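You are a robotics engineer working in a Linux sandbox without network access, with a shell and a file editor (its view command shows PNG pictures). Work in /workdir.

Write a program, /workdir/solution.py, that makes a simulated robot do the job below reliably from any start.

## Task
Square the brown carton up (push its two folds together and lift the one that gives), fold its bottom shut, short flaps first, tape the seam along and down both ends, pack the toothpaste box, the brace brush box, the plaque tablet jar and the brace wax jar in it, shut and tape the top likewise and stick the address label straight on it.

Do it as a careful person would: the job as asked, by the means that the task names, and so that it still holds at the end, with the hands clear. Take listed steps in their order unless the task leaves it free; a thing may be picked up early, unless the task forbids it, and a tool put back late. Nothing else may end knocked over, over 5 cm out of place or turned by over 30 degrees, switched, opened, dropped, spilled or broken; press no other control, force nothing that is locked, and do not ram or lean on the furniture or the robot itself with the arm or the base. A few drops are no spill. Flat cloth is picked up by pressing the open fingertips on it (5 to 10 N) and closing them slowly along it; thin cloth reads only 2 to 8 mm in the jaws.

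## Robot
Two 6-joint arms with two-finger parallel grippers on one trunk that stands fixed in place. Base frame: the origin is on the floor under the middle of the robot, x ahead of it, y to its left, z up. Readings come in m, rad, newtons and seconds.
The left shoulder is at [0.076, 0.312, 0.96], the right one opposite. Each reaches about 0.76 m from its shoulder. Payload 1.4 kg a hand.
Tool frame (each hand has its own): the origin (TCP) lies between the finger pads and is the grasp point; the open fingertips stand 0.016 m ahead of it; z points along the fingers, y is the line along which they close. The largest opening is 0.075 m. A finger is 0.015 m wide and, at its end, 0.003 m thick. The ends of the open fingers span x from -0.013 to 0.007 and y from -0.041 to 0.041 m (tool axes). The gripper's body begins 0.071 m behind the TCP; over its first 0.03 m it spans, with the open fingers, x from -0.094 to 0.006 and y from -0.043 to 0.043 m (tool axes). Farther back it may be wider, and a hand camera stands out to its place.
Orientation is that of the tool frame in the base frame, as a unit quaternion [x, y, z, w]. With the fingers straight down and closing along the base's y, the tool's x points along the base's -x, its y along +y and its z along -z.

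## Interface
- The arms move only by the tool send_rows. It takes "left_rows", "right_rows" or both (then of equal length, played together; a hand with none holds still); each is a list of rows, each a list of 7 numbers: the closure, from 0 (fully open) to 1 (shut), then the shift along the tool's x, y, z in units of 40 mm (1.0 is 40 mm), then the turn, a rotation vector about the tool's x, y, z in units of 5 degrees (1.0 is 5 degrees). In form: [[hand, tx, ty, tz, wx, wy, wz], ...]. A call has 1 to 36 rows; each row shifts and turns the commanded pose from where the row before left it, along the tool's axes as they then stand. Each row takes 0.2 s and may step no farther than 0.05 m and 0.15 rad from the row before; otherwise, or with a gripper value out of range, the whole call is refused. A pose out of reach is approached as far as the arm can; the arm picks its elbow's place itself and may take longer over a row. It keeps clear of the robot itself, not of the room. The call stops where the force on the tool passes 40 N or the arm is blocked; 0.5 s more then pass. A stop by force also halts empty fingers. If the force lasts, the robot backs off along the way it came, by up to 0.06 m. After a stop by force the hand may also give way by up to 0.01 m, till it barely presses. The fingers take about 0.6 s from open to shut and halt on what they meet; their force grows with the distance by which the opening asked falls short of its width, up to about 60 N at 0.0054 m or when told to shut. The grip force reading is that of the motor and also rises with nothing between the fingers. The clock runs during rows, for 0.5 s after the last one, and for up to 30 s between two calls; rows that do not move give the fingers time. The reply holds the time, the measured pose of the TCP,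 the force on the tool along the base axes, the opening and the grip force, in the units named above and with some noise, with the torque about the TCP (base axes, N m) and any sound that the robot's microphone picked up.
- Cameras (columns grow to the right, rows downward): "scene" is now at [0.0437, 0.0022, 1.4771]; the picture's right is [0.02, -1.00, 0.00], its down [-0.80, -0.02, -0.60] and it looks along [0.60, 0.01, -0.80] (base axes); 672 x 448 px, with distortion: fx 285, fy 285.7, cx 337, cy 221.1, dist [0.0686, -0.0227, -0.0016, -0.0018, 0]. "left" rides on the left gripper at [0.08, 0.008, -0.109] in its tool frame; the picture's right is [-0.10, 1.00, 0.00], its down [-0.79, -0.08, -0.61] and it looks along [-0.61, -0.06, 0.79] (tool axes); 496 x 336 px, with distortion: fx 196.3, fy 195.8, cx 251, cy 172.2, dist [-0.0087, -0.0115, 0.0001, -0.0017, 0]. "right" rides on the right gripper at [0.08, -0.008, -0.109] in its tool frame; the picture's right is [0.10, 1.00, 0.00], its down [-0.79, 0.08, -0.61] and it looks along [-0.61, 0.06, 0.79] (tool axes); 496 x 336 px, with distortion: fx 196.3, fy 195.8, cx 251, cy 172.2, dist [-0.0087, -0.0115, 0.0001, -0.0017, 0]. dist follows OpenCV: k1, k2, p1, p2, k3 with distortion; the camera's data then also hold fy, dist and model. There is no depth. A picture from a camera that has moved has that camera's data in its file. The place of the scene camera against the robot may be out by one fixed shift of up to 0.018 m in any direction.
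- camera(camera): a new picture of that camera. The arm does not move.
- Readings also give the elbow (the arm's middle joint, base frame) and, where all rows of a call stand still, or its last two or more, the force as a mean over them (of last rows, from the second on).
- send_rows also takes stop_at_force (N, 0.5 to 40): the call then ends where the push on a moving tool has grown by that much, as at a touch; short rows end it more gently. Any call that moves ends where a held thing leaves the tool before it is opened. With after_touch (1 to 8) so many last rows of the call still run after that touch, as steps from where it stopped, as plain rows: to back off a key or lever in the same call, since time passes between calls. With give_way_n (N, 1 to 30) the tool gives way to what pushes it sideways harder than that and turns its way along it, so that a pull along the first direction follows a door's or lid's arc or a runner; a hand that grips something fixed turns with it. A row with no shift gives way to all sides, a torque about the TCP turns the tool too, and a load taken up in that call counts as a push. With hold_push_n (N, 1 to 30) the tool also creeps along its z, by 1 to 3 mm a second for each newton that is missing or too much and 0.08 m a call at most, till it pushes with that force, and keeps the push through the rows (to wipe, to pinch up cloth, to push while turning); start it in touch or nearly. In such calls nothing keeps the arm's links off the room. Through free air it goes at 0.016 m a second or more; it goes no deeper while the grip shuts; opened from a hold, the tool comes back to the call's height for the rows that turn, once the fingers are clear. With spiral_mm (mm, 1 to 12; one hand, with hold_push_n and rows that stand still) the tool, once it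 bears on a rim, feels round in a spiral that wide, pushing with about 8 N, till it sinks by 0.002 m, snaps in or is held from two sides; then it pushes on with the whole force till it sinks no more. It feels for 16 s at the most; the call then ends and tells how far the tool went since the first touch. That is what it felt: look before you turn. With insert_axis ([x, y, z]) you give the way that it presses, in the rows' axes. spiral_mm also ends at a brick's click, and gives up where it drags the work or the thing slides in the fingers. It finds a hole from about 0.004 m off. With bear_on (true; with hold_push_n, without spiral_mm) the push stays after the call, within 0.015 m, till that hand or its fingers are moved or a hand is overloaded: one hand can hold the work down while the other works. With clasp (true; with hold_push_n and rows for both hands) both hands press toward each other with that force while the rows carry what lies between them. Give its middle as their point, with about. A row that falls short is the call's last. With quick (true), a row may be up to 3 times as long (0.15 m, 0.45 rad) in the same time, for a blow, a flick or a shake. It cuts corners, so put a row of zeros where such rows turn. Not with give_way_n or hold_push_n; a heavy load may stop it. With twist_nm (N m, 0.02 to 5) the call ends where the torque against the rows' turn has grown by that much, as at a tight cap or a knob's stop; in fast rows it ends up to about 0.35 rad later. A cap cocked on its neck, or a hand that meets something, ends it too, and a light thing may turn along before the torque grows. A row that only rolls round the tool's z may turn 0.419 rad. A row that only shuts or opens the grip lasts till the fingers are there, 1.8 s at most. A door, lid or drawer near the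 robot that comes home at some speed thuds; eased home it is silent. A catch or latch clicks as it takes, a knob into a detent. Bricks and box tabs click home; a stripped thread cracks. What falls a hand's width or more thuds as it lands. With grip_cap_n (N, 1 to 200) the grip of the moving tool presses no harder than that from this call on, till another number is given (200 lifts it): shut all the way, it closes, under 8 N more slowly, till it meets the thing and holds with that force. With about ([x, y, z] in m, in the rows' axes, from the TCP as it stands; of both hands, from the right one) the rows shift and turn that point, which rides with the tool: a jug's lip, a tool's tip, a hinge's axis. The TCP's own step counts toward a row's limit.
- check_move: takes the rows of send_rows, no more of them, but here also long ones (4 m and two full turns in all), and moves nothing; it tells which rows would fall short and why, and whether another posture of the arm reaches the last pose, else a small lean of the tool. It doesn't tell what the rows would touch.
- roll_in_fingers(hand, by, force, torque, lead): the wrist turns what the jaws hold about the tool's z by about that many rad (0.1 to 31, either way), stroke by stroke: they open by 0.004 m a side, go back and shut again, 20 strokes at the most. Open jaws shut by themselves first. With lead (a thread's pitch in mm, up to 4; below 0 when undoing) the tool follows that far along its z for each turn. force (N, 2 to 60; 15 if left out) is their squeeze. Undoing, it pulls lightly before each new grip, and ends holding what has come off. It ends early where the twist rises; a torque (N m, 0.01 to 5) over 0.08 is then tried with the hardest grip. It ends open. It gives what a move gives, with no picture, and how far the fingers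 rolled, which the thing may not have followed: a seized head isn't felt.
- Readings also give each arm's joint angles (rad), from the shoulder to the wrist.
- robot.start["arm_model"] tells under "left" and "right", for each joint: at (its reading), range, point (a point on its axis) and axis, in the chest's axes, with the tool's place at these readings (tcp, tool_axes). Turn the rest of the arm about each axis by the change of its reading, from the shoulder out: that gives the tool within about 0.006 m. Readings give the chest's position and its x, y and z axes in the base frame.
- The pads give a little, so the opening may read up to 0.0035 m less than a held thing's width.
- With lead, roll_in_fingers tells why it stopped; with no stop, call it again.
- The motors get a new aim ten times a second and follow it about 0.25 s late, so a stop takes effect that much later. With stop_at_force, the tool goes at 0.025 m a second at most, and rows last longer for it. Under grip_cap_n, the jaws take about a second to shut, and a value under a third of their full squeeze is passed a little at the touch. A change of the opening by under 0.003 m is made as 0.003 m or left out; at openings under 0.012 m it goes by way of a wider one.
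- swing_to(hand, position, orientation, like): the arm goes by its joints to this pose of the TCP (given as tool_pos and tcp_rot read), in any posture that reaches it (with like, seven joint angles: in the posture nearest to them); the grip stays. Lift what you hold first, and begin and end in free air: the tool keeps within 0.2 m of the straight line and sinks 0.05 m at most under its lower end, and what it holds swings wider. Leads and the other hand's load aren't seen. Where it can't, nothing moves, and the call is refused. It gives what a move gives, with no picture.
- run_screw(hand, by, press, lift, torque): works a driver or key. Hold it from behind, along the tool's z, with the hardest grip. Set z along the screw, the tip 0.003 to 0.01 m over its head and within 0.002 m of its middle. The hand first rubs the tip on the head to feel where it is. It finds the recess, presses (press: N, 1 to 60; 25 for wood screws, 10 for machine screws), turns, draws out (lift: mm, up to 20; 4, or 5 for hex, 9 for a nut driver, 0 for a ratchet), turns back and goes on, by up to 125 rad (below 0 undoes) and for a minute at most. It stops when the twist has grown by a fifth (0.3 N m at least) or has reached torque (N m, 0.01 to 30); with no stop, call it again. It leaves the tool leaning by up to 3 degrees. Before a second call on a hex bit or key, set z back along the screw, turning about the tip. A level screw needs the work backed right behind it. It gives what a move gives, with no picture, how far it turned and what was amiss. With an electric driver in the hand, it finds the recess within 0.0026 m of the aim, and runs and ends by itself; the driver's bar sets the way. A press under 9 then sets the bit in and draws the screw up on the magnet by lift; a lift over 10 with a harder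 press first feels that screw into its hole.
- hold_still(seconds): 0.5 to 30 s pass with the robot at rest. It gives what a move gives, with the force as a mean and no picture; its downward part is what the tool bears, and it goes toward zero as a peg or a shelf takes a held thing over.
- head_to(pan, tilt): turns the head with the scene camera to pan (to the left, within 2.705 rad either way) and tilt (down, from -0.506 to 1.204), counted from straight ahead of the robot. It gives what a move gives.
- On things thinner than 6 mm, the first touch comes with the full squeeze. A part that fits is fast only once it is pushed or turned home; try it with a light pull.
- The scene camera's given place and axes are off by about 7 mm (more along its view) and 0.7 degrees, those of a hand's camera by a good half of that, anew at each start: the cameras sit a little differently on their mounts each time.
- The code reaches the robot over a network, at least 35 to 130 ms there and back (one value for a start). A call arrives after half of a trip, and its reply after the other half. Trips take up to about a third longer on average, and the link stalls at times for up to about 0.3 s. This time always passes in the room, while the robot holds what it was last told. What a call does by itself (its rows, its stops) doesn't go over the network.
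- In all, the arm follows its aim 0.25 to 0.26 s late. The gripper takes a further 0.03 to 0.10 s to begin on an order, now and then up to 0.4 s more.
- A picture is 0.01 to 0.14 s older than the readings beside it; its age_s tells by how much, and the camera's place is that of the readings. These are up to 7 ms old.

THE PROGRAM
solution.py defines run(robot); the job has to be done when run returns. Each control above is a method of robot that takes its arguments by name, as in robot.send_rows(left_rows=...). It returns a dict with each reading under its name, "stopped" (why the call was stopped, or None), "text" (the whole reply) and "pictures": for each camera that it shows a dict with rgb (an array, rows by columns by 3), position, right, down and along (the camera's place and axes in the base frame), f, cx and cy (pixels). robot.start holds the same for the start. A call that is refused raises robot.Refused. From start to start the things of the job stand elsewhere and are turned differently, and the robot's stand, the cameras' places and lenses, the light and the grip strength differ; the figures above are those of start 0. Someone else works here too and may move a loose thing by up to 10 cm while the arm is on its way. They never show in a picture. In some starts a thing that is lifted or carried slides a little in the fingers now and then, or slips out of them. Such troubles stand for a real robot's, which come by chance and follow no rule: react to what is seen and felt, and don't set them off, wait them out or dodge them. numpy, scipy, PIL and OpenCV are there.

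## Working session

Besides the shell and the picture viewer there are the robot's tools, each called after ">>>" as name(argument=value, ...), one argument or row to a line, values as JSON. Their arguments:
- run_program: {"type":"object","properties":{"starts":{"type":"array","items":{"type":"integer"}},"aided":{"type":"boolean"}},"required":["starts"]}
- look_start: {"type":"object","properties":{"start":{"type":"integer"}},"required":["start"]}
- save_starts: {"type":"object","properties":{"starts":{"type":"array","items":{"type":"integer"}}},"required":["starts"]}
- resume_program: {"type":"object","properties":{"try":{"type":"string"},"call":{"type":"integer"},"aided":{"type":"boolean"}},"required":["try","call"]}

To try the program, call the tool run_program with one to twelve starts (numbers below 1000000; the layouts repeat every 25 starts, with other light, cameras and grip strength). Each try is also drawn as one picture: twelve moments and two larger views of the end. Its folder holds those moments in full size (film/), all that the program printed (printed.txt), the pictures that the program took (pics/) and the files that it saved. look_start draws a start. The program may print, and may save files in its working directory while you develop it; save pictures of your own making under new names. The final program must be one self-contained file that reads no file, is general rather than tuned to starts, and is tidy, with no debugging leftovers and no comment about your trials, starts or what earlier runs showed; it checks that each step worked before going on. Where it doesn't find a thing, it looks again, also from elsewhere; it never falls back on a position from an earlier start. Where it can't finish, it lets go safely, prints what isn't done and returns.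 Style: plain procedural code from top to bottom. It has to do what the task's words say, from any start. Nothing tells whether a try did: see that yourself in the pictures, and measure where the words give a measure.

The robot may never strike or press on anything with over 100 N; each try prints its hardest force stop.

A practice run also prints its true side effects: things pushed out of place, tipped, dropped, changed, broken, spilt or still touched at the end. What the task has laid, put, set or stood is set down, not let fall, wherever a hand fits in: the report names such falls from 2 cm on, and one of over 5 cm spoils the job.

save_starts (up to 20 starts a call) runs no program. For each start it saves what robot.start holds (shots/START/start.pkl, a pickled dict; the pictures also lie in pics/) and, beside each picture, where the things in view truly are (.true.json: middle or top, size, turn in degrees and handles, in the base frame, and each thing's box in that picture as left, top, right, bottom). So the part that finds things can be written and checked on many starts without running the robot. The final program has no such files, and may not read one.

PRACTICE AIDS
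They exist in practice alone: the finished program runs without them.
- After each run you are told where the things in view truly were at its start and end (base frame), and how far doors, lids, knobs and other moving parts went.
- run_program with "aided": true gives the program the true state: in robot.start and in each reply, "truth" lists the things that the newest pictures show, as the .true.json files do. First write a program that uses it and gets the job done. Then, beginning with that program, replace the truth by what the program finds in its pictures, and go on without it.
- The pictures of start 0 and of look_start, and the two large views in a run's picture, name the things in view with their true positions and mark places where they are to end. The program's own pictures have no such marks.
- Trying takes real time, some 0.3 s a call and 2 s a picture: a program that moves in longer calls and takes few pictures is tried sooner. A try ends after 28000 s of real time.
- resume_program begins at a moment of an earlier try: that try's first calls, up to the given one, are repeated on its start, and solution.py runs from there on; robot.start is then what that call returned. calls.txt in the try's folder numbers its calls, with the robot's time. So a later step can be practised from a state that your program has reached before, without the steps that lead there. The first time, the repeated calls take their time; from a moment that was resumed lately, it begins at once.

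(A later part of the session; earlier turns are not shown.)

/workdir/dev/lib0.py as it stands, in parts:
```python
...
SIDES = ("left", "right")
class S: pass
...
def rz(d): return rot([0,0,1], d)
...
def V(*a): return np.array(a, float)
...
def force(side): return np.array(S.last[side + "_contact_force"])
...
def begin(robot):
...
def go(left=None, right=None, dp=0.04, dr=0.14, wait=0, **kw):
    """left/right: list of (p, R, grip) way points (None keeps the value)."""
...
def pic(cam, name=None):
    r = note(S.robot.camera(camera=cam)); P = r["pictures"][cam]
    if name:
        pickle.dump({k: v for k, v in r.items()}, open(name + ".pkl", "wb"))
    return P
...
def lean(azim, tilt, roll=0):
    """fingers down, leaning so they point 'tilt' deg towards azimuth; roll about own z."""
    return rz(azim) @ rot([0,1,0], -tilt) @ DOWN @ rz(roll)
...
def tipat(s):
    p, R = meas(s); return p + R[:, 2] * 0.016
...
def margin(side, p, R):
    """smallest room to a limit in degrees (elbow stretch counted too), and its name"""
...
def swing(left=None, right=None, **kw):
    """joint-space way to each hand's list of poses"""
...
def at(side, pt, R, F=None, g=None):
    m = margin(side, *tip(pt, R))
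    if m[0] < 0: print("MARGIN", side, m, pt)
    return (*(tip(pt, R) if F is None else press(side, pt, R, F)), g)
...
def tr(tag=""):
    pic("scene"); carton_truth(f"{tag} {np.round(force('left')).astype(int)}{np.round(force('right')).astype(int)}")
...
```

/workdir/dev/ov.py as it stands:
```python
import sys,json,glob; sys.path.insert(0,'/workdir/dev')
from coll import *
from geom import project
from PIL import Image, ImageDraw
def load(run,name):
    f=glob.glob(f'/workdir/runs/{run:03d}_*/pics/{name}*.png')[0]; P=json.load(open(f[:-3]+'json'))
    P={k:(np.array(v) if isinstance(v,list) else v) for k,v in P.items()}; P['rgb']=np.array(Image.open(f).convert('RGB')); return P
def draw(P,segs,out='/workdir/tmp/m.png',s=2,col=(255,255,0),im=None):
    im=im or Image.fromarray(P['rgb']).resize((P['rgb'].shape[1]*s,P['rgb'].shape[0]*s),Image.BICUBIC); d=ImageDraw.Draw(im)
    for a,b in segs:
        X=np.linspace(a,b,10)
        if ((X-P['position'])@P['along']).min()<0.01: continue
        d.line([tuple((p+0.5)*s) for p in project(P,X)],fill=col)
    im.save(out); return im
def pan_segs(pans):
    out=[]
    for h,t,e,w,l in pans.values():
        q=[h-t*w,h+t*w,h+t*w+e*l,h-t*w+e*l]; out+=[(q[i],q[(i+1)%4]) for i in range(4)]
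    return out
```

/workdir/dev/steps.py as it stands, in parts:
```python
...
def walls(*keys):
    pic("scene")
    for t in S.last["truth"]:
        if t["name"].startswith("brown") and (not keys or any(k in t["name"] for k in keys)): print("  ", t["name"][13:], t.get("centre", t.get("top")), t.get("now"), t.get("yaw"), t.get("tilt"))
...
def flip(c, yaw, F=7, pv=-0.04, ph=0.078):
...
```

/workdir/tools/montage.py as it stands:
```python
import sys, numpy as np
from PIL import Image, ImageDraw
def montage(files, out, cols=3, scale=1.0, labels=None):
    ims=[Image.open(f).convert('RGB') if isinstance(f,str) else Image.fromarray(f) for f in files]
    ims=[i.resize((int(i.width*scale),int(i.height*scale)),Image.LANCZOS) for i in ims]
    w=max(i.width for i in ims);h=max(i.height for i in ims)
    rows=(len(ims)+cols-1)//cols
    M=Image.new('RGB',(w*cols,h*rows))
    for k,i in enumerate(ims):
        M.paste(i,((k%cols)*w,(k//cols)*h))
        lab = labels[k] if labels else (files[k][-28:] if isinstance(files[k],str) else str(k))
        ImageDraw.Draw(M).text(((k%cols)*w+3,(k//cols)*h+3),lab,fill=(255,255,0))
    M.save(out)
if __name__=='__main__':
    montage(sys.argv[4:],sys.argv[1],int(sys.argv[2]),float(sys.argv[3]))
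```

```bash
cd /workdir && cat dev/steps.py; cat dev/e1.py
```

```text
TABLE = 0.74
def flat_truth():
    pic("scene"); t = S.truth["brown carton"]; c = V(*t["centre"]); c[2] = TABLE
    return c, t["yaw"] + 90
def take_gun(g, yaw, reverse):
    G = rz(yaw)
    S.gp = V(-0.045 if reverse else -0.085, -0.018, -0.002); S.gR = rot([0,1,0], -20) @ DOWN @ rz(180*reverse)
    h = g + G @ S.gp; R = G @ S.gR; o = g + G @ ROLLER
    swing(right=(h + V(0,0,0.1), R, 0.3)); go(right=(h, R), dp=0.015); go(right=(None, None, 1), wait=3, grip_cap_n=200); show("grip", "right")
    go(right=[gun_cmd(o + V(0,0,0.01), G), gun_cmd(o + V(0,0,0.05), G)], dp=0.015); S.gun = (o + V(0,0,0.05), G, V(0,0,0))
def lay_gun(g, yaw):
    G = rz(yaw); o = g + G @ ROLLER
    go(right=[gun_cmd(o + V(0,0,0.05), G), gun_cmd(o + V(0,0,0.015), G)], dp=0.03)
    go(right=gun_cmd(o + V(0,0,-0.002), G, w=0), dp=0.005); go(right=(None, None, 0.3), wait=2)
    p, R = S.cmd["right"]; go(right=(p + V(0,0,0.1), R))
def drag_flat(c, yaw, c2, yaw2):
    P = {"left": V(0, 0.04, 0.01), "right": V(0, -0.17, 0.012)}; R = {"left": lean(-45, 15), "right": lean(20, 15)}
    a = {s: c + rz(yaw) @ P[s] for s in SIDES}; b = {s: c2 + rz(yaw2) @ P[s] for s in SIDES}
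    swing(**{s: at(s, a[s] + V(0,0,0.12), R[s], g=1) for s in SIDES})
    go(**{s: at(s, a[s] + V(0,0,0.025), R[s]) for s in SIDES})
    go(**{s: [at(s, a[s] - V(0,0,0.003), R[s]), at(s, a[s], R[s], (0,0,-4))] for s in SIDES}, dp=0.005)
    goal = {s: tipat(s) + b[s] - a[s] for s in SIDES}
    for _ in range(3):
        go(**{s: at(s, b[s], R[s], (0,0,-4)) for s in SIDES}, dp=0.012)
        lag = {s: (goal[s] - tipat(s)) * V(1,1,0) for s in SIDES}; print("drag lag", [np.round(lag[s]*1000) for s in SIDES])
        if max(np.linalg.norm(v) for v in lag.values()) < 0.004: break
        b = {s: b[s] + lag[s] for s in SIDES}
    go(**{s: at(s, tipat(s), R[s], (0,0,-2)) for s in SIDES}, dp=0.012)
    go(**{s: at(s, tipat(s) + V(0,0,0.06), R[s]) for s in SIDES}, dp=0.02)
def square(c, yaw, x, hold=0):
    G = rz(yaw); W = lambda *v: c + G @ V(*v); loc = lambda s: G.T @ (tipat(s) - c)
    RL = G @ lean(-90, 28, -90); RR = G @ lean(90, 18, 90); w = 0.015; zc = 0.0032
    L = lambda F, N=18: at("left", W(x, 0.108, 0.002), RL, G @ V(0, -F, -N))
    swing(left=at("left", W(x, 0.112, 0.07), RL, g=1), right=at("right", W(x, -0.262, 0.08), RR, g=1 - w/0.075))
    go(left=at("left", W(x, 0.11, 0.02), RL), right=at("right", W(x, -0.262, 0.02), RR), dp=0.02)
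    go(left=at("left", W(x, 0.108, 0.002), RL, RL[:,2]*4), right=at("right", W(x, -0.262, zc - 0.002), RR, RR[:,2]*3), dp=0.005)
    go(left=L(0), dp=0.005); z = loc("right")[2]; print("table", loc("left"), loc("right"))
    go(right=at("right", W(x, -0.232, zc - 0.002), RR, G @ V(0,3,-3)), dp=0.005); y = loc("right")[1]
    def rep(tag): tr(f"{tag} {np.round(loc('left')*1000).astype(int)}{np.round(loc('right')*1000).astype(int)}")
    rep("contact"); y = loc("left")[1] - 0.34
    def arc(th, F, N=0, ln=18, H=0):
        a = np.radians(th); d = V(0, 0.14*(1-np.cos(a)), 0.14*np.sin(a) - 0.005); u = unit(V(0,0.34,0) - d)
        return at("right", W(*(V(x,y,z) + d)), G @ lean(90, ln, 90), G @ (u*F + V(0,H,-N)))
    go(left=L(4), right=arc(2, 7, 2), dp=0.005); rep("2"); y = loc("right")[1]
    go(left=L(5), right=arc(8, 7), dp=0.005)
    go(left=L(12), right=arc(10, 18), dp=0.01, dr=0.04); rep("10")
    go(right=arc(20, 17), dp=0.006, dr=0.04); rep("20")
    go(left=L(7), right=[arc(26, 14), arc(32, 11), arc(45, 8)], dp=0.01, dr=0.04); rep("45")
    go(left=L(4, 14), right=[arc(58, 6, 0, 22), arc(70, 5, 0, 26), arc(80, 4.5, 0, 30), arc(90, 4.5, 0, 30), arc(95, 4, 3, 30)], dp=0.012, dr=0.04); rep("95")
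    go(left=[at("left", W(x, 0.13, 0.04), RL), at("left", W(x, 0.25, 0.12), RL), at("left", W(x, 0.33, 0.2), G@lean(-90,10,-90))], dp=0.03)
    go(right=[arc(105, 0, 5, 30, 1)] + [arc(t, 0, 3, 30) for t in (115, 125, 133, 139)], dp=0.012); rep("139")
    def off(): go(right=[arc(t, 0, 1, 30) for t in (130, 120, 110, 100)] + [at("right", W(x, -0.075, 0.16), G @ lean(90, 30, 90)), at("right", W(x, -0.085, 0.19), G @ lean(90, 35, 90))], dp=0.015); tr("free")
    off()
def pinchR(al, bend=0):
    a = np.radians(al)
    return rot([0,1,0], bend) @ frame_zx(V(np.cos(a), -np.sin(a), 0), V(np.sin(a), np.cos(a), 0))
def walls(*keys):
    pic("scene")
    for t in S.last["truth"]:
        if t["name"].startswith("brown") and (not keys or any(k in t["name"] for k in keys)): print("  ", t["name"][13:], t.get("centre", t.get("top")), t.get("now"), t.get("yaw"), t.get("tilt"))
def stand_up(roof, yaw, b2, yaw2, al=35, bend=30):
    """roof: centre of the wall on top; b2: foot centre after"""
    G = rz(yaw); P = V(-0.095, 0.01, 0); p0 = roof + G @ P; R0 = G @ pinchR(al, bend)
    swing(left=at("left", p0 + G @ V(-0.05, 0.02, 0.06), R0, g=0.25))
    go(left=[at("left", p0 + G @ V(-0.04, 0.015, -0.005), R0), at("left", p0 + V(0,0,-0.005), R0)], dp=0.015); tr("in")
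    go(left=at("left", p0 + V(0.004,0,0.025), R0, g=1), dp=0.004, grip_cap_n=20); tr("pinched"); show("", "left")
    c0 = roof - V(0,0,0.0715)
    def pose(f, up=0.012, over=0):
        a = np.pi/2*f; B = rz(yaw + (yaw2-yaw)*f); c = c0 + (b2 - c0)*f; c[2] = TABLE + 0.1205*np.sin(a) + 0.0735*np.cos(a) + up
        return at("left", c + B @ rot([0,1,0], 90*f) @ (P + V(0,0,0.0715)), B @ pinchR(al, max(bend, 90*f + over)))
    go(left=[pose(f) for f in (0.1,0.2,0.33,0.5)], dp=0.015, dr=0.1); tr("half")
    go(left=[pose(f, 0.02, 8) for f in (0.65,0.8,1)], dp=0.015, dr=0.1); tr("hang"); walls("wall")
    go(left=pose(1, -0.002), dp=0.005, dr=0.04); tr("down")
    p, R = S.cmd["left"]; go(left=(p, R, 0.3), wait=4); go(left=(p - R[:,2]*0.07, R), dp=0.02); tr("free")
def box_truth():
    pic("scene"); t = S.truth["brown carton inside"]; f = S.truth["brown carton"]
    yaw = f["yaw"] + 90
    if "brown carton left wall" in [x["name"] for x in S.last["truth"]]:
        c = V(*S.truth["brown carton left wall"]["centre"]) - rz(yaw) @ V(0, 0.1, 0)
    else: c = V(*t["top"])
    c[2] = TABLE
    return c, yaw
def stroke_R(yaw, az, ln, sd, roll): return rz(yaw + az + 180) @ rot([1,0,0], sd) @ rot([0,1,0], -ln) @ DOWN @ rz(roll)
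def flap_pt(c, yaw, az, half, zc, a, side=0, r=0.05, off=0.005):
    a = np.radians(a); out = rz(yaw + az) @ V(1,0,0); n = out*np.cos(a) + V(0,0,np.sin(a)); e = -out*np.sin(a) + V(0,0,np.cos(a))
    return V(c[0], c[1], zc) + out*half + rz(yaw + az) @ V(0, side, 0) + e*r + n*off, n
def break_pair(c, yaw, zc, half, cfg, first, F):
    """cfg: side -> (azimuth of the wall, R, offset along the hinge)"""
    def pose(s, a, r, F=0, off=0.005, up=0, H=0):
        az, R, sd = cfg[s]; p, n = flap_pt(c, yaw, az, half, zc, a, sd, r, off)
        return at(s, p + V(0,0,up), R, -n*F - rz(yaw + az) @ V(H,0,0), 1)
    def rep(tag):
        m = lambda s: np.round(rz(yaw + cfg[s][0]).T @ (tipat(s) - V(c[0], c[1], zc))*1000).astype(int)
        tr(f"{tag} {m('left')}{m('right')}")
    A = first; B = "left" if A == "right" else "right"; cs = lambda a: np.cos(np.radians(a))
    swing(**{A: pose(A, 0, 0.057, 0, 0.035, 0.05), B: pose(B, 0, 0.057, 0, 0.035, 0.05)})
    go(**{A: pose(A, 0, 0.057, 0, 0.025), B: pose(B, 0, 0.022, 0, 0.025)}, dp=0.02)
    for a0 in (0, 35):
        way = [(0, 0), (12, F), (25, F), (45, 0.75*F), (65, 0.6*F)]
        go(**{A: [pose(A, a, 0.057, f) for a, f in way[:3]], B: [pose(B, a0, 0.022, H=f*cs(a)) for a, f in way[:3]]}, dp=0.005); rep("25")
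        go(**{A: [pose(A, a, 0.057, f) for a, f in way[3:]], B: [pose(B, a0, 0.022, H=f*cs(a)) for a, f in way[3:]]}, dp=0.005); rep("65")
        if a0 == 0: go(**{A: [pose(A, 50, 0.055), pose(A, 35, 0.05, 0, 0.008), pose(A, 35, 0.022, 0, 0.012)], B: [pose(B, 0, 0.022), pose(B, 0, 0.03, 0, 0.015), pose(B, 0, 0.057, 0, 0.015)]}, dp=0.01); rep("swap")
        else: go(**{A: [pose(A, 55, 0.052, 2)], B: [pose(B, 35, 0.022, 0, 0.008), pose(B, 35, 0.052, 0, 0.01), pose(B, 55, 0.052, 2)]}, dp=0.008); rep("both")
        A, B = B, A
    return pose
def seam_R(yaw, sd=30, ln=0): return rz(yaw + 270) @ rot([1,0,0], -ln) @ rot([0,1,0], -sd) @ DOWN

def gun_now():
    t = gun_truth(); return V(*t["centre"]) + rz(t["yaw"]) @ V(0.0, 0.0, 0), t["yaw"]
def gun_state(c, yaw, zc, tag=""):
    p, Gf = gun_at(); B = rz(yaw); d = B.T @ (p - V(c[0], c[1], zc)); t = B[:, 1]
    b = np.degrees(np.arctan2(-Gf[:,0] @ t, -Gf[2,0])); F = B.T @ (force("right") + V(0,0,4))
    print(f"[{S.n}] {tag} vuz={np.round(d*1000).astype(int)} b={b:.0f} F={np.round(F,1)} w={S.last['right_gripper_width']:.4f}", S.last.get("sound") or "")
def drag_top(c, yaw, c2, yaw2, z, F=2):
    P = {"left": V(0, 0.065, z), "right": V(0, -0.065, z)}; R = {"left": lean(-45, 35, -45), "right": lean(35, 35, 45)}
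    spot = lambda s, f: V(*(c + (c2 - c)*f)[:2], 0) + rz(yaw + (yaw2 - yaw)*f) @ P[s]
    swing(**{s: at(s, spot(s, 0) + V(0,0,0.08), R[s], g=1) for s in SIDES})
    go(**{s: at(s, spot(s, 0) + V(0,0,0.02), R[s]) for s in SIDES})
    go(**{s: [at(s, spot(s, 0) - V(0,0,0.003), R[s]), at(s, spot(s, 0), R[s], (0,0,-F))] for s in SIDES}, dp=0.005); tr("on top")
    off = {s: tipat(s) - spot(s, 0) for s in SIDES}; lag = {s: V(0,0,0) for s in SIDES}
    for f in (0.25, 0.5, 0.75, 1, 1, 1):
        go(**{s: at(s, spot(s, f) + lag[s], R[s], (0,0,-F)) for s in SIDES}, dp=0.008)
        e = {s: (spot(s, f) + off[s] - tipat(s)) * V(1,1,0) for s in SIDES}; lag = {s: lag[s] + 0.8*e[s] for s in SIDES}
        tr(f"turn {f} {[np.round(1000*e[s][:2]).tolist() for s in SIDES]}")
        if f == 1 and max(np.linalg.norm(v) for v in e.values()) < 0.004: break
    go(**{s: at(s, tipat(s), R[s], (0,0,-1)) for s in SIDES}, dp=0.012)
    go(**{s: at(s, tipat(s) + V(0,0,0.05), R[s]) for s in SIDES}, dp=0.02); tr("left alone")
def flip(c, yaw, F=7, pv=-0.04, ph=0.078):
    B = rz(yaw); sg = {"left": 1, "right": -1}; R = {s: lean(yaw - sg[s]*73, 65, -sg[s]*90) for s in SIDES}
    def pose(v, z, f=0, out=0): return {s: at(s, c + B @ V(v, sg[s]*(0.102 + out), z), R[s], B @ V(0, -sg[s]*f, -0.4*(f > 3)), 1) for s in SIDES}
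    def way(L): return {s: [pose(*a)[s] for a in L] for s in SIDES}
    def rep(tag): tr(f"{tag} {[np.round(1000*B.T@(tipat(s)-c)).astype(int).tolist() for s in SIDES]}")
    swing(**pose(pv, 0.22, 0, 0.06)); go(**way([(pv, ph + 0.03, 0, 0.03), (pv, ph, 0, 0.025)]), dp=0.02)
    go(**way([(pv, ph, 0, -0.004), (pv, ph, F)]), dp=0.004); rep("clasp")
    for v, z in ((pv + 0.01, 0.11), (pv + 0.02, 0.135), (pv + 0.01, 0.16), (-0.065, 0.165)):
        go(**pose(v, z, F), dp=0.006); rep("up")
    r = np.hypot(0.07 - pv, 0.174 - ph); a1 = np.degrees(np.arctan2(0.07 - pv, 0.174 - ph))
    for a in (5, 20, 35, a1):
        go(**pose(-0.07 + r*np.sin(np.radians(a)), r*np.cos(np.radians(a)) - 0.003, F), dp=0.006); rep("over")
    go(**way([(-pv, 0.174 - ph, 0), (-pv, 0.174 - ph, 0, 0.03)]), dp=0.006); rep("free")
    go(**pose(-pv, 0.2, 0, 0.07))
def run(robot):
    begin(robot); S.log=[]; S.misses=0
    c=S.c; yaw=S.yaw
    B = rz(yaw); sg = {"left": 1, "right": -1}; R = {s: lean(yaw - sg[s]*73, 65, -sg[s]*90) for s in SIDES}
    def pose(v, z, f=0, out=0): return {s: at(s, c + B @ V(v, sg[s]*(0.102 + out), z), R[s], B @ V(0, -sg[s]*f, 0), 1) for s in SIDES}
    def way(L): return {s: [pose(*a)[s] for a in L] for s in SIDES}
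    def rep(tag): tr(f"{tag} t={S.last['t']:.1f} {[np.round(1000*B.T@(tipat(s)-c)).astype(int).tolist() for s in SIDES]}")
    swing(**pose(0, 0.22, 0, 0.06))
    for F in (5,14):
        go(**way([(0, 0.135, 0, 0.025)]), dp=0.02)
        go(**way([(0, 0.135, 0, -0.004), (0, 0.135, F)]), dp=0.004); rep(f"clasp {F}")
        go(**pose(0,0.175,F),dp=0.02); rep("up")
        S.robot.hold_still(seconds=3); rep("3 s")
        go(**pose(0,0.145,F),dp=0.02); rep("down")
        go(**way([(0, 0.145, 0), (0, 0.145, 0, 0.025)]), dp=0.006)
    F=7; pv=-0.025; ph=0.085
    go(**way([(pv, ph, 0, 0.025)]), dp=0.02)
    go(**way([(pv, ph, 0, -0.004), (pv, ph, F)]), dp=0.004); rep("clasp")
    go(**way([(pv,0.11,F),(pv,0.14,F),(pv-0.01,0.165,F),(pv-0.02,0.17,F),(pv-0.02,0.17,F),(pv-0.02,0.165,F),(pv-0.005,0.148,F),(pv+0.02,0.135,F),(pv+0.045,0.12,F),(pv+0.065,0.105,F),(pv+0.075,0.092,F)]),dp=0.04); rep("flip")
    go(**way([(pv+0.075, 0.092, 0), (pv+0.075, 0.092, 0, 0.03)]), dp=0.006); rep("free")
```

```bash
cd /workdir
cat > dev/e1.py <<'E'
def run(robot):
    begin(robot); S.log=[]; S.misses=0
    flip(S.c, S.yaw, F=17, pv=-0.04, ph=0.08)
    walls("wall")
E
python3 tools/mk.py dev/e1.py 49 246; cat tools/mk.py
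```

```text
resume runs/049_start1 246
import sys,glob,base64,zlib,os,pickle
# mk.py exp.py [run ckname|call]
os.chdir('/workdir')
src=open('dev/lib0.py').read()+'\n'
src+='MODEL = %r\n'%pickle.load(open('shots/0/start.pkl','rb'))['arm_model']
if len(sys.argv)>2:
    d=glob.glob(f'runs/{int(sys.argv[2]):03d}_*')[0]
    if sys.argv[3].isdigit(): blob=pickle.load(open(d+'/snap.pkl','rb'))[int(sys.argv[3])]; n=sys.argv[3]
    else:
        f=glob.glob(f'{d}/**/ck_{sys.argv[3]}_*.pkl',recursive=True)[0]; blob=open(f,'rb').read(); n=f.split('_')[-1][:-4]
    src+='BLOB = %r\n'%base64.b64encode(zlib.compress(blob))
    print('resume',d,n)
src+=open('dev/steps.py').read()+open(sys.argv[1]).read().replace('def run(robot)','def main(robot)')
src+='\ndef run(robot):\n    try: main(robot)\n    finally: dump()\n'
open('solution.py','w').write(src)
```

>>> resume_program(
  try="runs/049_start1",
  call=246,
  aided=true,
)

```text
start 1: the program ran to its end; ended at 375 s after 24 calls; force stops 0; side effects: none; picture: runs/051_start1/film.png
truly, at the start (base frame, m): brown carton middle [0.454, 0.01, 0.742], turned -90.0 degrees; toothpaste box middle [0.559, 0.249, 0.759], turned -91.0 degrees; brown carton inside top [0.409, 0.01, 0.813], turned -90.0 degrees; brace brush box middle [0.476, 0.251, 0.755], turned -91.0 degrees; plaque tablet jar middle [0.382, 0.292, 0.764], turned -91.0 degrees; brace wax jar middle [0.381, 0.214, 0.76], turned -91.0 degrees; address label middle [0.452, -0.475, 0.815], turned -99.0 degrees; folded teal t-shirt middle [0.444, 0.482, 0.792], turned -90.0 degrees; folded teal t-shirt middle [0.445, 0.483, 0.771], turned -89.0 degrees; label feeder middle [0.483, -0.479, 0.777], turned -99.0 degrees; folded teal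 t-shirt middle [0.449, 0.476, 0.75], turned -91.0 degrees; red tape gun middle [0.463, -0.299, 0.769], turned 2.0 degrees; brown carton back bottom flap middle [0.368, -0.13, 0.751], turned to 0.0 degrees (shut 90.0, open 0.0); white goods tray middle [0.461, 0.251, 0.745], turned -91.0 degrees; brown carton back wall middle [0.454, -0.13, 0.751], turned to 178.0 degrees (shut 90.0, open 0.0)
truly, at the end (base frame, m): brown carton middle [0.552, 0.003, 0.885], turned -49.0 degrees; toothpaste box middle [0.559, 0.249, 0.759], turned -91.0 degrees; brown carton inside top [0.586, 0.033, 0.814], turned -49.0 degrees; brace brush box middle [0.476, 0.251, 0.755], turned -91.0 degrees; plaque tablet jar middle [0.381, 0.292, 0.764], turned -90.0 degrees; brace wax jar middle [0.381, 0.214, 0.76], turned -91.0 degrees; address label middle [0.452, -0.475, 0.815], turned -99.0 degrees; brown carton front top flap middle [0.486, -0.053, 0.885], turned to 0.7 degrees (shut 90.0, open 0.0); brown carton left wall middle [0.487, 0.078, 0.813], turned to 87.3 degrees (shut 90.0, open 0.0); brown carton left bottom flap middle [0.546, 0.082, 0.815], turned to 90.0 degrees (shut 90.0, open 0.0); brown carton right top flap middle [0.557, -0.129, 0.814], turned to 1.3 degrees (shut 90.0, open 0.0); brown carton left top flap middle [0.426, 0.024, 0.813], turned to 1.4 degrees (shut 90.0, open 0.0); white goods tray middle [0.461, 0.251, 0.745], turned -91.0 degrees; brown carton right wall middle [0.62, -0.076, 0.813], turned to 87.3 degrees (shut 90.0, open 0.0); brown carton back top flap middle [0.491, -0.058, 0.743], turned to 1.3 degrees (shut 90.0, open 0.0); red tape gun middle [0.347, -0.337, 0.769], turned 77.0 degrees
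truly, parts that move: brown carton back bottom flap turns from 90 (shut) to 0 (open) degrees: 0 at the start, 0 to 90.3 on the way, 90.3 at the end; brown carton back wall turns from 90 (shut) to 0 (open) degrees: 178 at the start, 92.6 to 178 on the way, 92.7 at the end; brown carton right wall turns from 90 (shut) to 0 (open) degrees: 87.4 at the start, 87.3 to 87.4 on the way, 87.3 at the end; brown carton left wall turns from 90 (shut) to 0 (open) degrees: 87.4 at the start, 87.3 to 87.4 on the way, 87.3 at the end; brown carton right bottom flap turns from 90 (shut) to 0 (open) degrees: 90 at the start, 90 to 90 on the way, 90 at the end; brown carton left bottom flap turns from 90 (shut) to 0 (open) degrees: 90 at the start, 90 to 90 on the way, 90 at the end; brown carton front bottom flap turns from 90 (shut) to 0 (open) degrees: 90.3 at the start, 90.3 to 90.3 on the way, 90.3 at the end; brown carton left top flap turns from 90 (shut) to 0 (open) degrees: 0 at the start, 0 to 2 on the way, 1.4 at the end
[250] clasp [[-41, 102, 86], [-44, -99, 78]] [ 2 16  1][ -2 -15  -2] FBF=90 LBF=90 LW=87 RBF=90 RW=87 |[360   5 862] -94 90
[252] up [[-31, 102, 111], [-40, -99, 103]] [ 2 17 -1][ -2 -18  -1] FBF=90 LBF=90 LW=87 RBF=90 RW=87 |[380   3 890] -93 100
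[254] up [[-19, 103, 135], [-29, -96, 130]] [ 2 17  0][ -3 -17   0] BBF=90 FBF=90 LBF=90 LW=87 RBF=90 RW=87 |[425   1 911] -93 115
[256] up [[-54, 70, 179], [-51, -72, 176]] [ 1 -1  0][0 0 0] LBF=90 LW=87 RW=87 |[583  23 892] -67 169
[258] up [[-88, 74, 186], [-85, -75, 182]] [ 1 -1  0][ 1  0 -1] LW=87 RW=87 |[540   5 885] -65 180
[260] over [[-83, 74, 163], [-79, -74, 159]] [0 0 1][-1  0  0] LW=87 RW=87 |[540   5 885] -65 180
[262] over [[-48, 70, 156], [-45, -67, 151]] [-2  0  0][ 0  0 -1] BBF=90 LW=87 RW=87 |[540   5 885] -65 180
[264] over [[-16, 64, 138], [-13, -64, 136]] [-1  1  0][-1  0  0] BBF=90 LW=87 RBF=90 RW=87 |[543   2 885] -63 180
[266] over [[7, 61, 111], [17, -60, 118]] [-2  1  0][-1  0  3] BBF=90 FTF=6 LTF=2 LW=87 RW=87 |[570   6 885] -60 180
[268] free [[37, 132, 98], [39, -128, 92]] [0 0 0][ 2  1 -1] BBF=90 LW=87 RW=87 |[552   3 885] -49 180
   left wall [0.487, 0.078, 0.813] 87.3 None None
   right wall [0.62, -0.076, 0.813] 87.3 None None
```

```bash
cd /workdir && python3 tools/last.py -k scene -c 3 -s 1.6 --crop 200,80,480,330 -a -10
```

```text
/workdir/runs/051_start1 10
```

View /workdir/tmp/m.png

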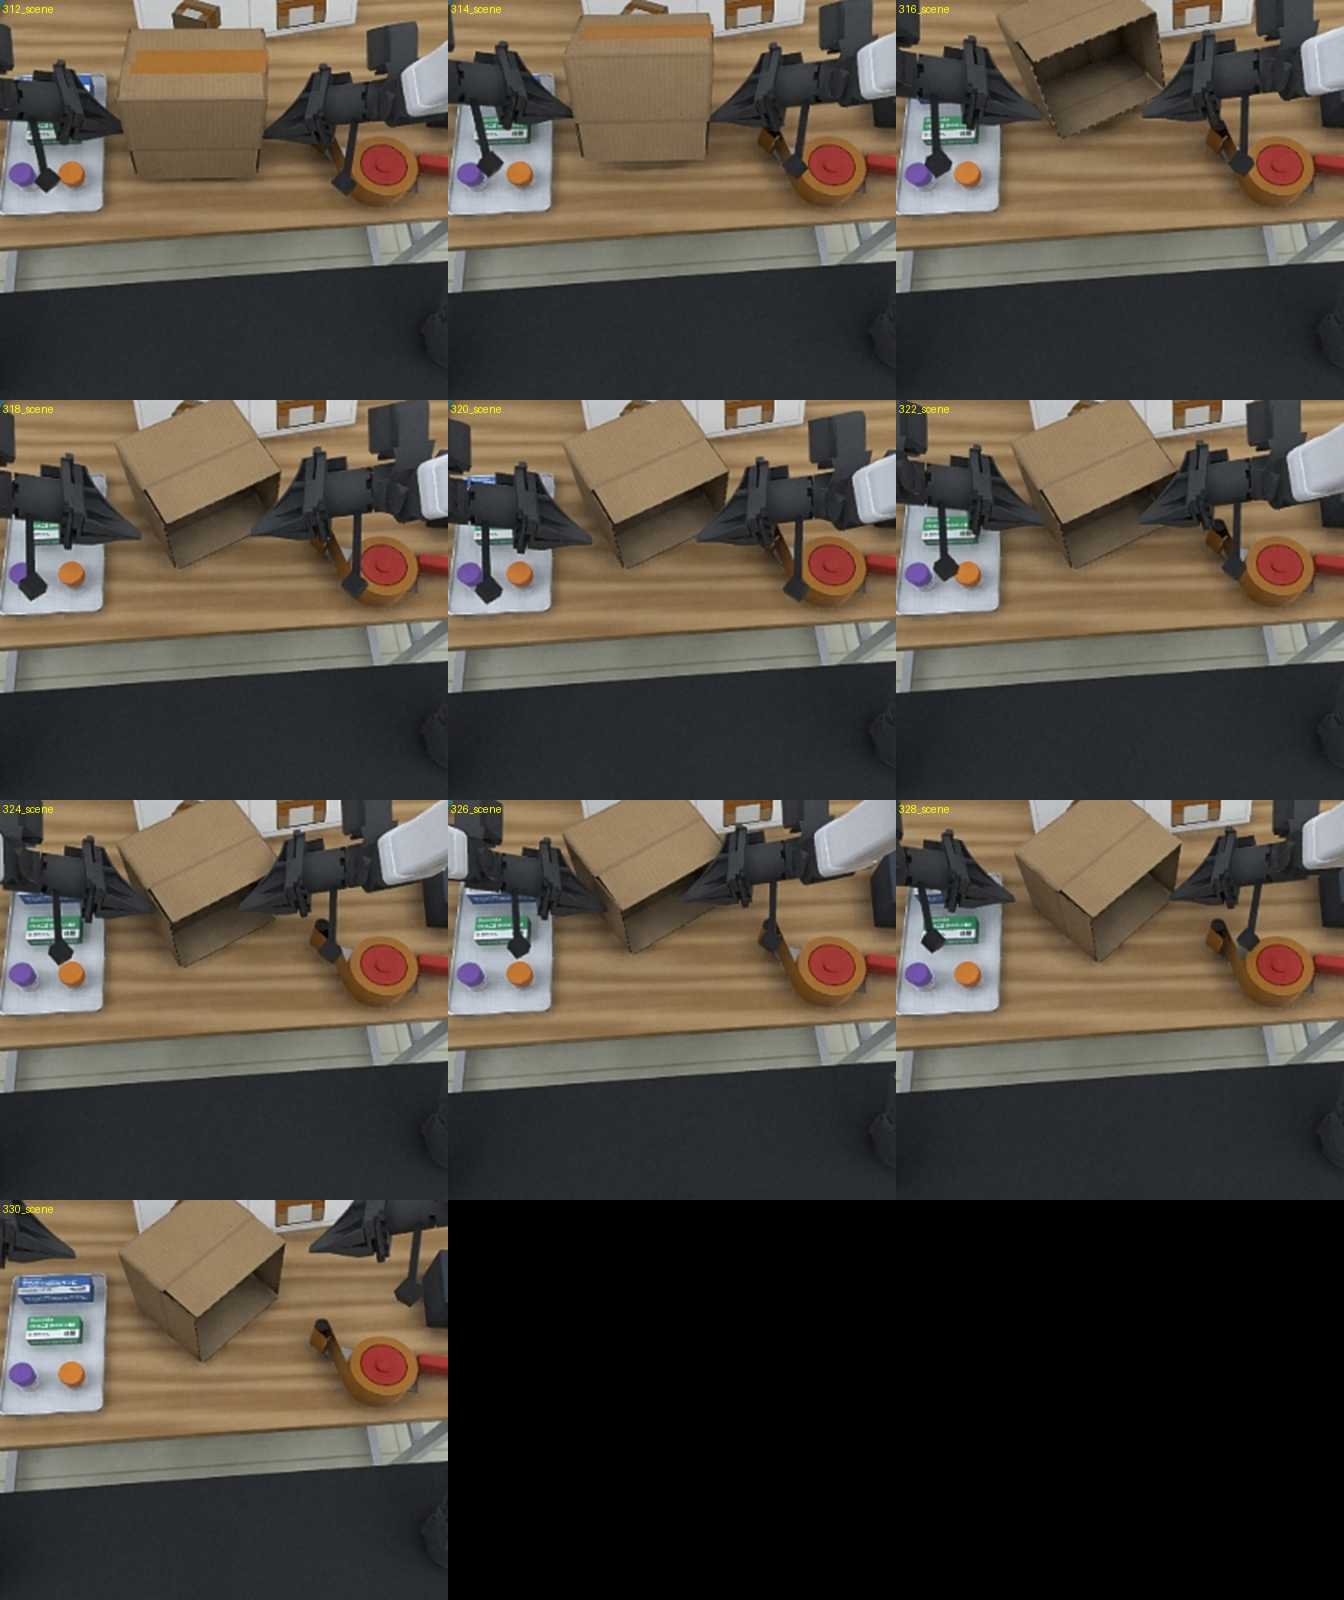

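```bash
cd /workdir && cat runs/050_start1/printed.txt; tail -30 runs/051_start1/calls.txt | cut -c1-200; cat dev/geom.py dev/sph.py dev/coll.py
```

```text
[250] clasp 5 t=352.6 [[2, 106, 137], [0, -101, 135]] [2 7 0][-1 -6  0] BBF=90 FBF=90 LBF=90 LW=87 RBF=90 RW=87 |[360   6 861] -92 90
[252] up t=353.9 [[2, 106, 174], [-1, -102, 171]] [ 0  4 -1][ 1 -5 -1] BBF=90 FBF=90 LBF=90 LW=87 RBF=90 RW=87 |[360   6 862] -93 90
[254] 3 s t=353.9 [[2, 106, 174], [-1, -102, 171]] [ 0  4 -1][ 1 -5 -1] BBF=90 FBF=90 LBF=90 LW=87 RBF=90 RW=87 |[360   6 862] -93 90
[256] down t=358.9 [[4, 107, 150], [-2, -101, 147]] [0 5 1][ 0 -6  1] BBF=90 FBF=90 LBF=90 LW=87 RBF=90 RW=87 |[362   6 861] -92 90
[260] clasp 14 t=366.4 [[1, 104, 137], [-4, -99, 135]] [ 3 13 -2][ -1 -14   0] BBF=90 FBF=90 LBF=90 LW=87 RBF=90 RW=87 |[360   7 862] -93 90
[262] up t=367.6 [[0, 104, 173], [-3, -99, 176]] [-2 12 -1][  0 -14   0] BBF=90 FBF=90 LBF=90 LW=87 RBF=90 RW=87 |[360   7 901] -93 91
[264] 3 s t=367.6 [[0, 104, 173], [-3, -99, 176]] [-2 12 -1][  0 -14   0] BBF=90 FBF=90 LBF=90 LW=87 RBF=90 RW=87 |[361   7 901] -93 91
[266] down t=372.6 [[1, 104, 146], [-2, -99, 150]] [ 2 13 -1][  0 -14   1] BBF=90 FBF=90 LBF=90 LW=87 RBF=90 RW=87 |[361   7 874] -93 91
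[270] clasp t=380.5 [[-25, 105, 88], [-26, -101, 85]] [-1  7  0][ 1 -8 -2] FBF=90 LBF=90 LW=87 RBF=90 RW=87 |[359   5 861] -92 90
[272] flip t=383.4 [[50, 105, 95], [49, -101, 93]] [-2  8  1][-3 -7 -1] BBF=90 LBF=90 LW=87 RBF=90 RW=87 |[360   7 861] -92 90
[274] free t=386.2 [[47, 132, 96], [48, -129, 92]] [0 0 0][ 1  0 -1] LBF=90 LW=87 RBF=90 RW=87 |[360   7 861] -92 90
241 338.9 s camera
242 339.9 s send_rows
243 341.2 s send_rows
244 341.3 s camera
245 344.6 s send_rows
246 344.7 s camera
247 347.8 s send_rows
248 350.0 s send_rows
249 354.4 s send_rows
250 354.6 s camera
251 356.4 s send_rows
252 356.6 s camera
253 358.2 s send_rows
254 358.4 s camera
255 360.1 s send_rows
256 360.2 s camera
257 362.1 s send_rows
258 362.2 s camera
259 363.9 s send_rows
260 364.0 s camera
261 366.1 s send_rows
262 366.2 s camera
263 368.3 s send_rows
264 368.4 s camera
265 370.3 s send_rows
266 370.4 s camera
267 373.9 s send_rows
268 374.0 s camera
269 375.3 s send_rows
270 375.4 s camera
import numpy as np, cv2
from scipy.spatial.transform import Rotation as Rot
def project(P, X):
    X=np.atleast_2d(X); C=np.array([P["right"],P["down"],P["along"]])
    q=(X-P["position"])@C.T; x,y=q[:,0]/q[:,2],q[:,1]/q[:,2]
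    k1,k2,p1,p2,k3=P["dist"]; r=x*x+y*y; s=1+k1*r+k2*r*r+k3*r**3
    return np.c_[P["cx"]+P["f"]*(x*s+2*p1*x*y+p2*(r+2*x*x)),P["cy"]+P["fy"]*(y*s+p1*(r+2*y*y)+2*p2*x*y)]
def rect(z,x0,x1,y0,y1): return [(x0,y0,z),(x1,y0,z),(x1,y1,z),(x0,y1,z)]
def ring(z,cx,r,n=10): return [(cx+r*np.cos(a),r*np.sin(a),z) for a in np.linspace(0,2*np.pi,n,endpoint=False)]
def hand_parts(w,side):
    """list of lofts (lists of rings) in tool frame"""
    parts=[]
    for s in (1,-1):
        parts.append([rect(z,x0,x1,s*(w/2),s*(w/2+t)) for z,x0,x1,t in [(0.016,-0.008,0.005,0.003),(-0.005,-0.02,0.006,0.007),(-0.03,-0.04,0.006,0.017),(-0.05,-0.065,0.006,0.025),(-0.058,-0.088,0.006,0.026),(-0.072,-0.088,0.006,0.026)]])
    parts.append([rect(z,-0.094,0.006,-0.046,0.046) for z in (-0.066,-0.09)])
    parts.append([ring(z,-0.044,0.03) for z in (-0.09,-0.13,-0.17,-0.2)])
    s=1 if side=="left" else -1
    parts.append([rect(z,0.075,0.105,0.008*s-0.013,0.008*s+0.013) for z in (-0.102,-0.135)])
    parts.append([[(x,0.008*s*f+a,-0.125+b) for a,b in((-.004,-.004),(.004,-.004),(.004,.004),(-.004,.004))] for x,f in((-0.015,0),(0.08,1))])
    return [np.array(p) for p in parts]
def edges(parts):
    E=[]
    for L in parts:
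        for r in L: E+=[(r[i],r[(i+1)%len(r)]) for i in range(len(r))]
        for a,b in zip(L[:-1],L[1:]): E+=list(zip(a,b))
    return np.array(E)
import sys; sys.path.insert(0,'/workdir/dev')
from ov import *
exec(open('/workdir/dev/steps.py').read())
def hand_balls(w):
    b=[(x,s*(w/2+y),z,r) for s in (1,-1) for x,y,z,r in ((-0.002,0.002,0.011,0.006),(-0.007,0.004,-0.006,0.012),(-0.016,0.006,-0.03,0.02),(-0.012,0.01,-0.055,0.018),(-0.042,0.01,-0.053,0.02),(-0.072,0.012,-0.066,0.018))]
    b+=[(x,y,-0.08,0.02) for x in (-0.076,-0.044,-0.012) for y in (-0.028,0.028)]
    b+=[(-0.044,0,z,0.033) for z in (-0.105,-0.135,-0.165,-0.19)]+[(0.09,0,-0.118,0.022),(0.015,0,-0.125,0.012),(0.045,0,-0.125,0.012)]
    return np.array(b)
def placed(b,p,R): return np.c_[p+b[:,:3]@R.T,b[:,3]]
def arm_balls(side,p,R,w=0):
    j2,j3,j4,wr=arm(side,p,R)[1]
    L=[np.r_[a+(b-a)*f,r] for a,b,n,r in ((j2,j3,6,0.05),(j3,j4,6,0.045),(j4,wr,2,0.045)) for f in np.linspace(0,1,n)]
    return np.vstack([placed(hand_balls(w),p,R),L])
GUN=np.array([(x,-0.018,0,0.015) for x in np.arange(-0.143,-0.02,0.02)]+[(0.03+0.027*np.cos(a),0.012+0.027*np.sin(a),0,0.03) for a in np.arange(6)*np.pi/3]+[(0.141,-0.05,z,0.015) for z in (-0.016,0.012)]+[(0.11,-0.035,z,0.02) for z in (-0.012,0.008)]+[(0.08,-0.02,z,0.022) for z in (-0.01,0.008)])
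def gap(A,B): return (np.linalg.norm(A[:,None,:3]-B[None,:,:3],axis=2)-A[:,None,3]-B[None,:,3]).min()
POLE=np.array([(0,0,z,0.04) for z in np.arange(0.9,1.45,0.04)])
import sys; sys.path.insert(0,'/workdir/dev')
from off import *
from geom import hand_parts, edges
import functools
@functools.lru_cache(None)
def cloud(w,side):
    E=edges(hand_parts(w,side)); P=[]
    for a,b in E:
        n=int(np.linalg.norm(b-a)/0.006)+1; P+= [a+(b-a)*k/n for k in range(n+1)]
    return np.unique(np.round(P,4),axis=0)
def panels(c,yaw,zc,ang):
    """ang: fold angles dict L,R,N,F ; panel=(origin,e1,e2,half1,len2)"""
    out={}
    for k,az,half,w in (("L",90,0.1,0.067),("R",270,0.1,0.067),("N",180,0.07,0.098),("F",0,0.07,0.098)):
        o=rz(yaw+az)@V(1,0,0); t=rz(90)@o; h=V(c[0],c[1],zc)+o*half; a=np.radians(ang.get(k,0))
        out[k]=(h,t,-o*np.sin(a)+V(0,0,np.cos(a)),w,0.07); out["w"+k]=(h,t,V(0,0,-1),w+0.003,zc-0.74)
    return out
def dist(P,pan):
    h,t,e,w,l=pan; d=P-h; a=np.clip(d@t,-w,w); b=np.clip(d@e,0,l)
    return np.linalg.norm(d-np.outer(a,t)-np.outer(b,e),axis=1)
def world(side,pt,R,w=0.0):
    C=cloud(w,side); p,_=tip(pt,R); return p+C@R.T, C
def clearance(side,pt,R,pans,active=(),w=0.0,near=0.03):
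    P,C=world(side,pt,R,w); best=(1,"")
    for k,pan in pans.items():
        Q=P[C[:,2]<0.016-near] if k in active else P
        best=min(best,(dist(Q,pan).min(),k))
    return best
from scipy.spatial import cKDTree
def hh(A,B): return cKDTree(A[::2]).query(B[::2])[0].min()
def stroke_R(yaw, az, ln, sd, roll): return rz(yaw + az + 180) @ rot([1,0,0], sd) @ rot([0,1,0], -ln) @ DOWN @ rz(roll)
def flap_pt(c, yaw, az, half, zc, a, side=0, r=0.05, off=0.005):
    a = np.radians(a); out = rz(yaw + az) @ V(1,0,0); n = out*np.cos(a) + V(0,0,np.sin(a)); e = -out*np.sin(a) + V(0,0,np.cos(a))
    return V(c[0], c[1], zc) + out*half + rz(yaw + az) @ V(0, side, 0) + e*r + n*off
```

```bash
cd /workdir
cat > dev/e1.py <<'E'
def run(robot):
    begin(robot); S.log=[]; S.misses=0
    c=S.c; yaw=S.yaw
    B = rz(yaw); sg = {"left": 1, "right": -1}
    def rep(tag): print(f"{tag} {[np.round(1000*B.T@(tipat(s)-c)).astype(int).tolist() for s in SIDES]}", np.round(force("left")), np.round(force("right")))
    for az, ln, roll, g in ((73,65,90,1),(73,65,90,0.4),(78,78,90,1),(73,65,0,1),(80,40,90,1),(80,40,0,1),(80,40,0,0.3)):
        R = {s: lean(yaw - sg[s]*az, ln, -sg[s]*roll) for s in SIDES}
        def pose(v, z, f=0, out=0): return {s: at(s, c + B @ V(v, sg[s]*(0.102 + out), z), R[s], B @ V(0, -sg[s]*f, 0), g) for s in SIDES}
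        def way(L): return {s: [pose(*a)[s] for a in L] for s in SIDES}
        if min(margin(s,*pose(0,0.15,0,0.04)[s][:2])[0] for s in SIDES) < 1: print("skip",az,ln,roll); continue
        swing(**pose(0, 0.23, 0, 0.06))
        go(**way([(0, 0.15, 0, 0.035)]), dp=0.02)
        go(**way([(0, 0.15, 0, -0.004), (0, 0.15, 10)]), dp=0.004); rep(f"== {az} {ln} {roll} {g}:")
        go(**pose(0,0.12,10),dp=0.006); rep("   down")
        pic("scene")
        go(**way([(0, 0.13, 0), (0, 0.13, 0, 0.035)]), dp=0.008)
        go(**pose(0, 0.23, 0, 0.06))
    tr("end")
E
python3 tools/mk.py dev/e1.py 49 246
```

```text
resume runs/049_start1 246
```

>>> resume_program(
  try="runs/049_start1",
  call=246,
  aided=true,
)

```text
start 1: the program ran to its end; ended at 447 s after 50 calls; force stops 0; side effects: none; picture: runs/052_start1/film.png
truly, at the start (base frame, m): brown carton middle [0.454, 0.01, 0.742], turned -90.0 degrees; toothpaste box middle [0.559, 0.249, 0.759], turned -91.0 degrees; brown carton inside top [0.409, 0.01, 0.813], turned -90.0 degrees; brace brush box middle [0.476, 0.251, 0.755], turned -91.0 degrees; plaque tablet jar middle [0.382, 0.292, 0.764], turned -91.0 degrees; brace wax jar middle [0.381, 0.214, 0.76], turned -91.0 degrees; address label middle [0.452, -0.475, 0.815], turned -99.0 degrees; folded teal t-shirt middle [0.444, 0.482, 0.792], turned -90.0 degrees; folded teal t-shirt middle [0.445, 0.483, 0.771], turned -89.0 degrees; label feeder middle [0.483, -0.479, 0.777], turned -99.0 degrees; folded teal t-shirt middle [0.449, 0.476, 0.75], turned -91.0 degrees; red tape gun middle [0.463, -0.299, 0.769], turned 2.0 degrees; brown carton back bottom flap middle [0.368, -0.13, 0.751], turned to 0.0 degrees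 (shut 90.0, open 0.0); white goods tray middle [0.461, 0.251, 0.745], turned -91.0 degrees; brown carton back wall middle [0.454, -0.13, 0.751], turned to 178.0 degrees (shut 90.0, open 0.0)
truly, at the end (base frame, m): brown carton middle [0.387, 0.005, 0.861], turned -92.0 degrees; toothpaste box middle [0.559, 0.249, 0.759], turned -91.0 degrees; brown carton inside top [0.459, 0.002, 0.906], turned -92.0 degrees; brace brush box middle [0.476, 0.251, 0.755], turned -91.0 degrees; plaque tablet jar middle [0.381, 0.292, 0.764], turned -90.0 degrees; brace wax jar middle [0.381, 0.214, 0.76], turned -91.0 degrees; address label middle [0.452, -0.475, 0.815], turned -99.0 degrees; brown carton right bottom flap middle [0.457, -0.067, 0.908], turned to 89.9 degrees (shut 90.0, open 0.0); brown carton left bottom flap middle [0.46, 0.065, 0.908], turned to 89.9 degrees (shut 90.0, open 0.0); brown carton left wall middle [0.463, 0.101, 0.861], turned to 87.3 degrees (shut 90.0, open 0.0); brown carton right wall middle [0.455, -0.103, 0.861], turned to 87.3 degrees (shut 90.0, open 0.0); brown carton front bottom flap middle [0.423, 0.004, 0.912], turned to 90.2 degrees (shut 90.0, open 0.0); brown carton back bottom flap middle [0.495, -0.006, 0.912], turned to 90.2 degrees (shut 90.0, open 0.0); brown carton left top flap middle [0.463, 0.101, 0.779], turned to 0.0 degrees (shut 90.0, open 0.0); brown carton right top flap middle [0.454, -0.103, 0.779], turned to 0.0 degrees (shut 90.0, open 0.0); brown carton back wall middle [0.53, -0.007, 0.861], turned to 92.7 degrees (shut 90.0, open 0.0)
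truly, parts that move: brown carton back bottom flap turns from 90 (shut) to 0 (open) degrees: 0 at the start, 0 to 90.3 on the way, 90.2 at the end; brown carton back wall turns from 90 (shut) to 0 (open) degrees: 178 at the start, 92.6 to 178 on the way, 92.7 at the end; brown carton right wall turns from 90 (shut) to 0 (open) degrees: 87.4 at the start, 87.3 to 87.4 on the way, 87.3 at the end; brown carton left wall turns from 90 (shut) to 0 (open) degrees: 87.4 at the start, 87.3 to 87.4 on the way, 87.3 at the end; brown carton right bottom flap turns from 90 (shut) to 0 (open) degrees: 90 at the start, 89.9 to 91.1 on the way, 89.9 at the end; brown carton left bottom flap turns from 90 (shut) to 0 (open) degrees: 90 at the start, 89.9 to 90 on the way, 89.9 at the end; brown carton front bottom flap turns from 90 (shut) to 0 (open) degrees: 90.3 at the start, 90.2 to 90.3 on the way, 90.2 at the end; brown carton left top flap turns from 90 (shut) to 0 (open) degrees: 0 at the start, 0 to 0 on the way, 0 at the end
== 73 65 90 1: [[2, 105, 151], [-1, -100, 149]] [ 2. 11. -0.] [ -0. -11.  -1.]
   down [[1, 105, 127], [-1, -100, 121]] [ 2. 10. -1.] [ -0. -12.   1.]
== 73 65 90 0.4: [[6, 111, 150], [1, -102, 154]] [ 0. 13. -2.] [ -0. -12.   0.]
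   down [[10, 111, 146], [4, -99, 151]] [ 0. 16.  5.] [ -1. -16.   7.]
== 78 78 90 1: [[2, 105, 153], [0, -100, 155]] [ 2. 11.  1.] [ -0. -11.   1.]
   down [[1, 105, 151], [-2, -99, 148]] [-0. 10.  6.] [  0. -11.   7.]
== 73 65 0 1: [[3, 104, 154], [-3, -98, 150]] [-1.  9.  0.] [ -1. -10.  -0.]
   down [[5, 104, 127], [-3, -98, 121]] [ 2. 10. -0.] [ -2. -11.   2.]
== 80 40 90 1: [[-1, 101, 155], [-3, -96, 151]] [ 1. 10. -1.] [ -1. -10.   0.]
   down [[2, 101, 138], [-1, -96, 132]] [ 1. 10.  4.] [ -2. -11.   2.]
== 80 40 0 1: [[-1, 102, 156], [-6, -99, 149]] [-0. 10.  0.] [ -2. -10.  -1.]
   down [[11, 102, 148], [2, -98, 134]] [ 1. 14.  9.] [ -2. -12.   5.]
== 80 40 0 0.3: [[-2, 107, 155], [-4, -103, 148]] [-2. 13.  1.] [ -1. -12.   1.]
   down [[6, 106, 151], [2, -103, 134]] [ 2. 17. 10.] [ -1. -15.   6.]
[296] end [-2  0 -1][ 0  0 -1] BBF=90 FBF=90 LBF=90 LW=87 RBF=90 RW=87 |[387   5 861] -92 90
```

```bash
cd /workdir
cat > dev/e1.py <<'E'
def run(robot):
    begin(robot); S.log=[]; S.misses=0
    c=S.c; yaw=S.yaw
    B = rz(yaw); sg = {"left": 1, "right": -1}
    def rep(tag): print(f"{tag} {[np.round(1000*B.T@(tipat(s)-c)).astype(int).tolist() for s in SIDES]}", np.round(force("left")), np.round(force("right")))
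    for az, ln, roll, g in ((78,78,90,1),(75,73,90,1),(81,68,90,1),(68,82,90,1),(73,65,90,0.8),(73,65,90,1),(73,65,90,0.4),(65,60,90,1)):
        R = {s: lean(yaw - sg[s]*az, ln, -sg[s]*roll) for s in SIDES}
        def pose(v, z, f=0, out=0): return {s: at(s, c + B @ V(v, sg[s]*(0.102 + out), z), R[s], B @ V(0, -sg[s]*f, 0), g) for s in SIDES}
        def way(L): return {s: [pose(*a)[s] for a in L] for s in SIDES}
        if min(margin(s,*pose(0,0.15,0,0.04)[s][:2])[0] for s in SIDES) < 1: print("skip",az,ln,roll); continue
        swing(**pose(0, 0.16, 0, 0.05))
        go(**way([(0, 0.13, 0, 0.035)]), dp=0.02)
        go(**way([(0, 0.13, 0, -0.004), (0, 0.13, 7)]), dp=0.004); rep(f"== {az} {ln} {roll} {g}:")
        go(**pose(0,0.11,7),dp=0.006); rep("   dn")
        go(**way([(0, 0.125, 0), (0, 0.13, 0, 0.04)]), dp=0.008)
    tr("end")
E
python3 tools/mk.py dev/e1.py 49 246
```

```text
resume runs/049_start1 246
```

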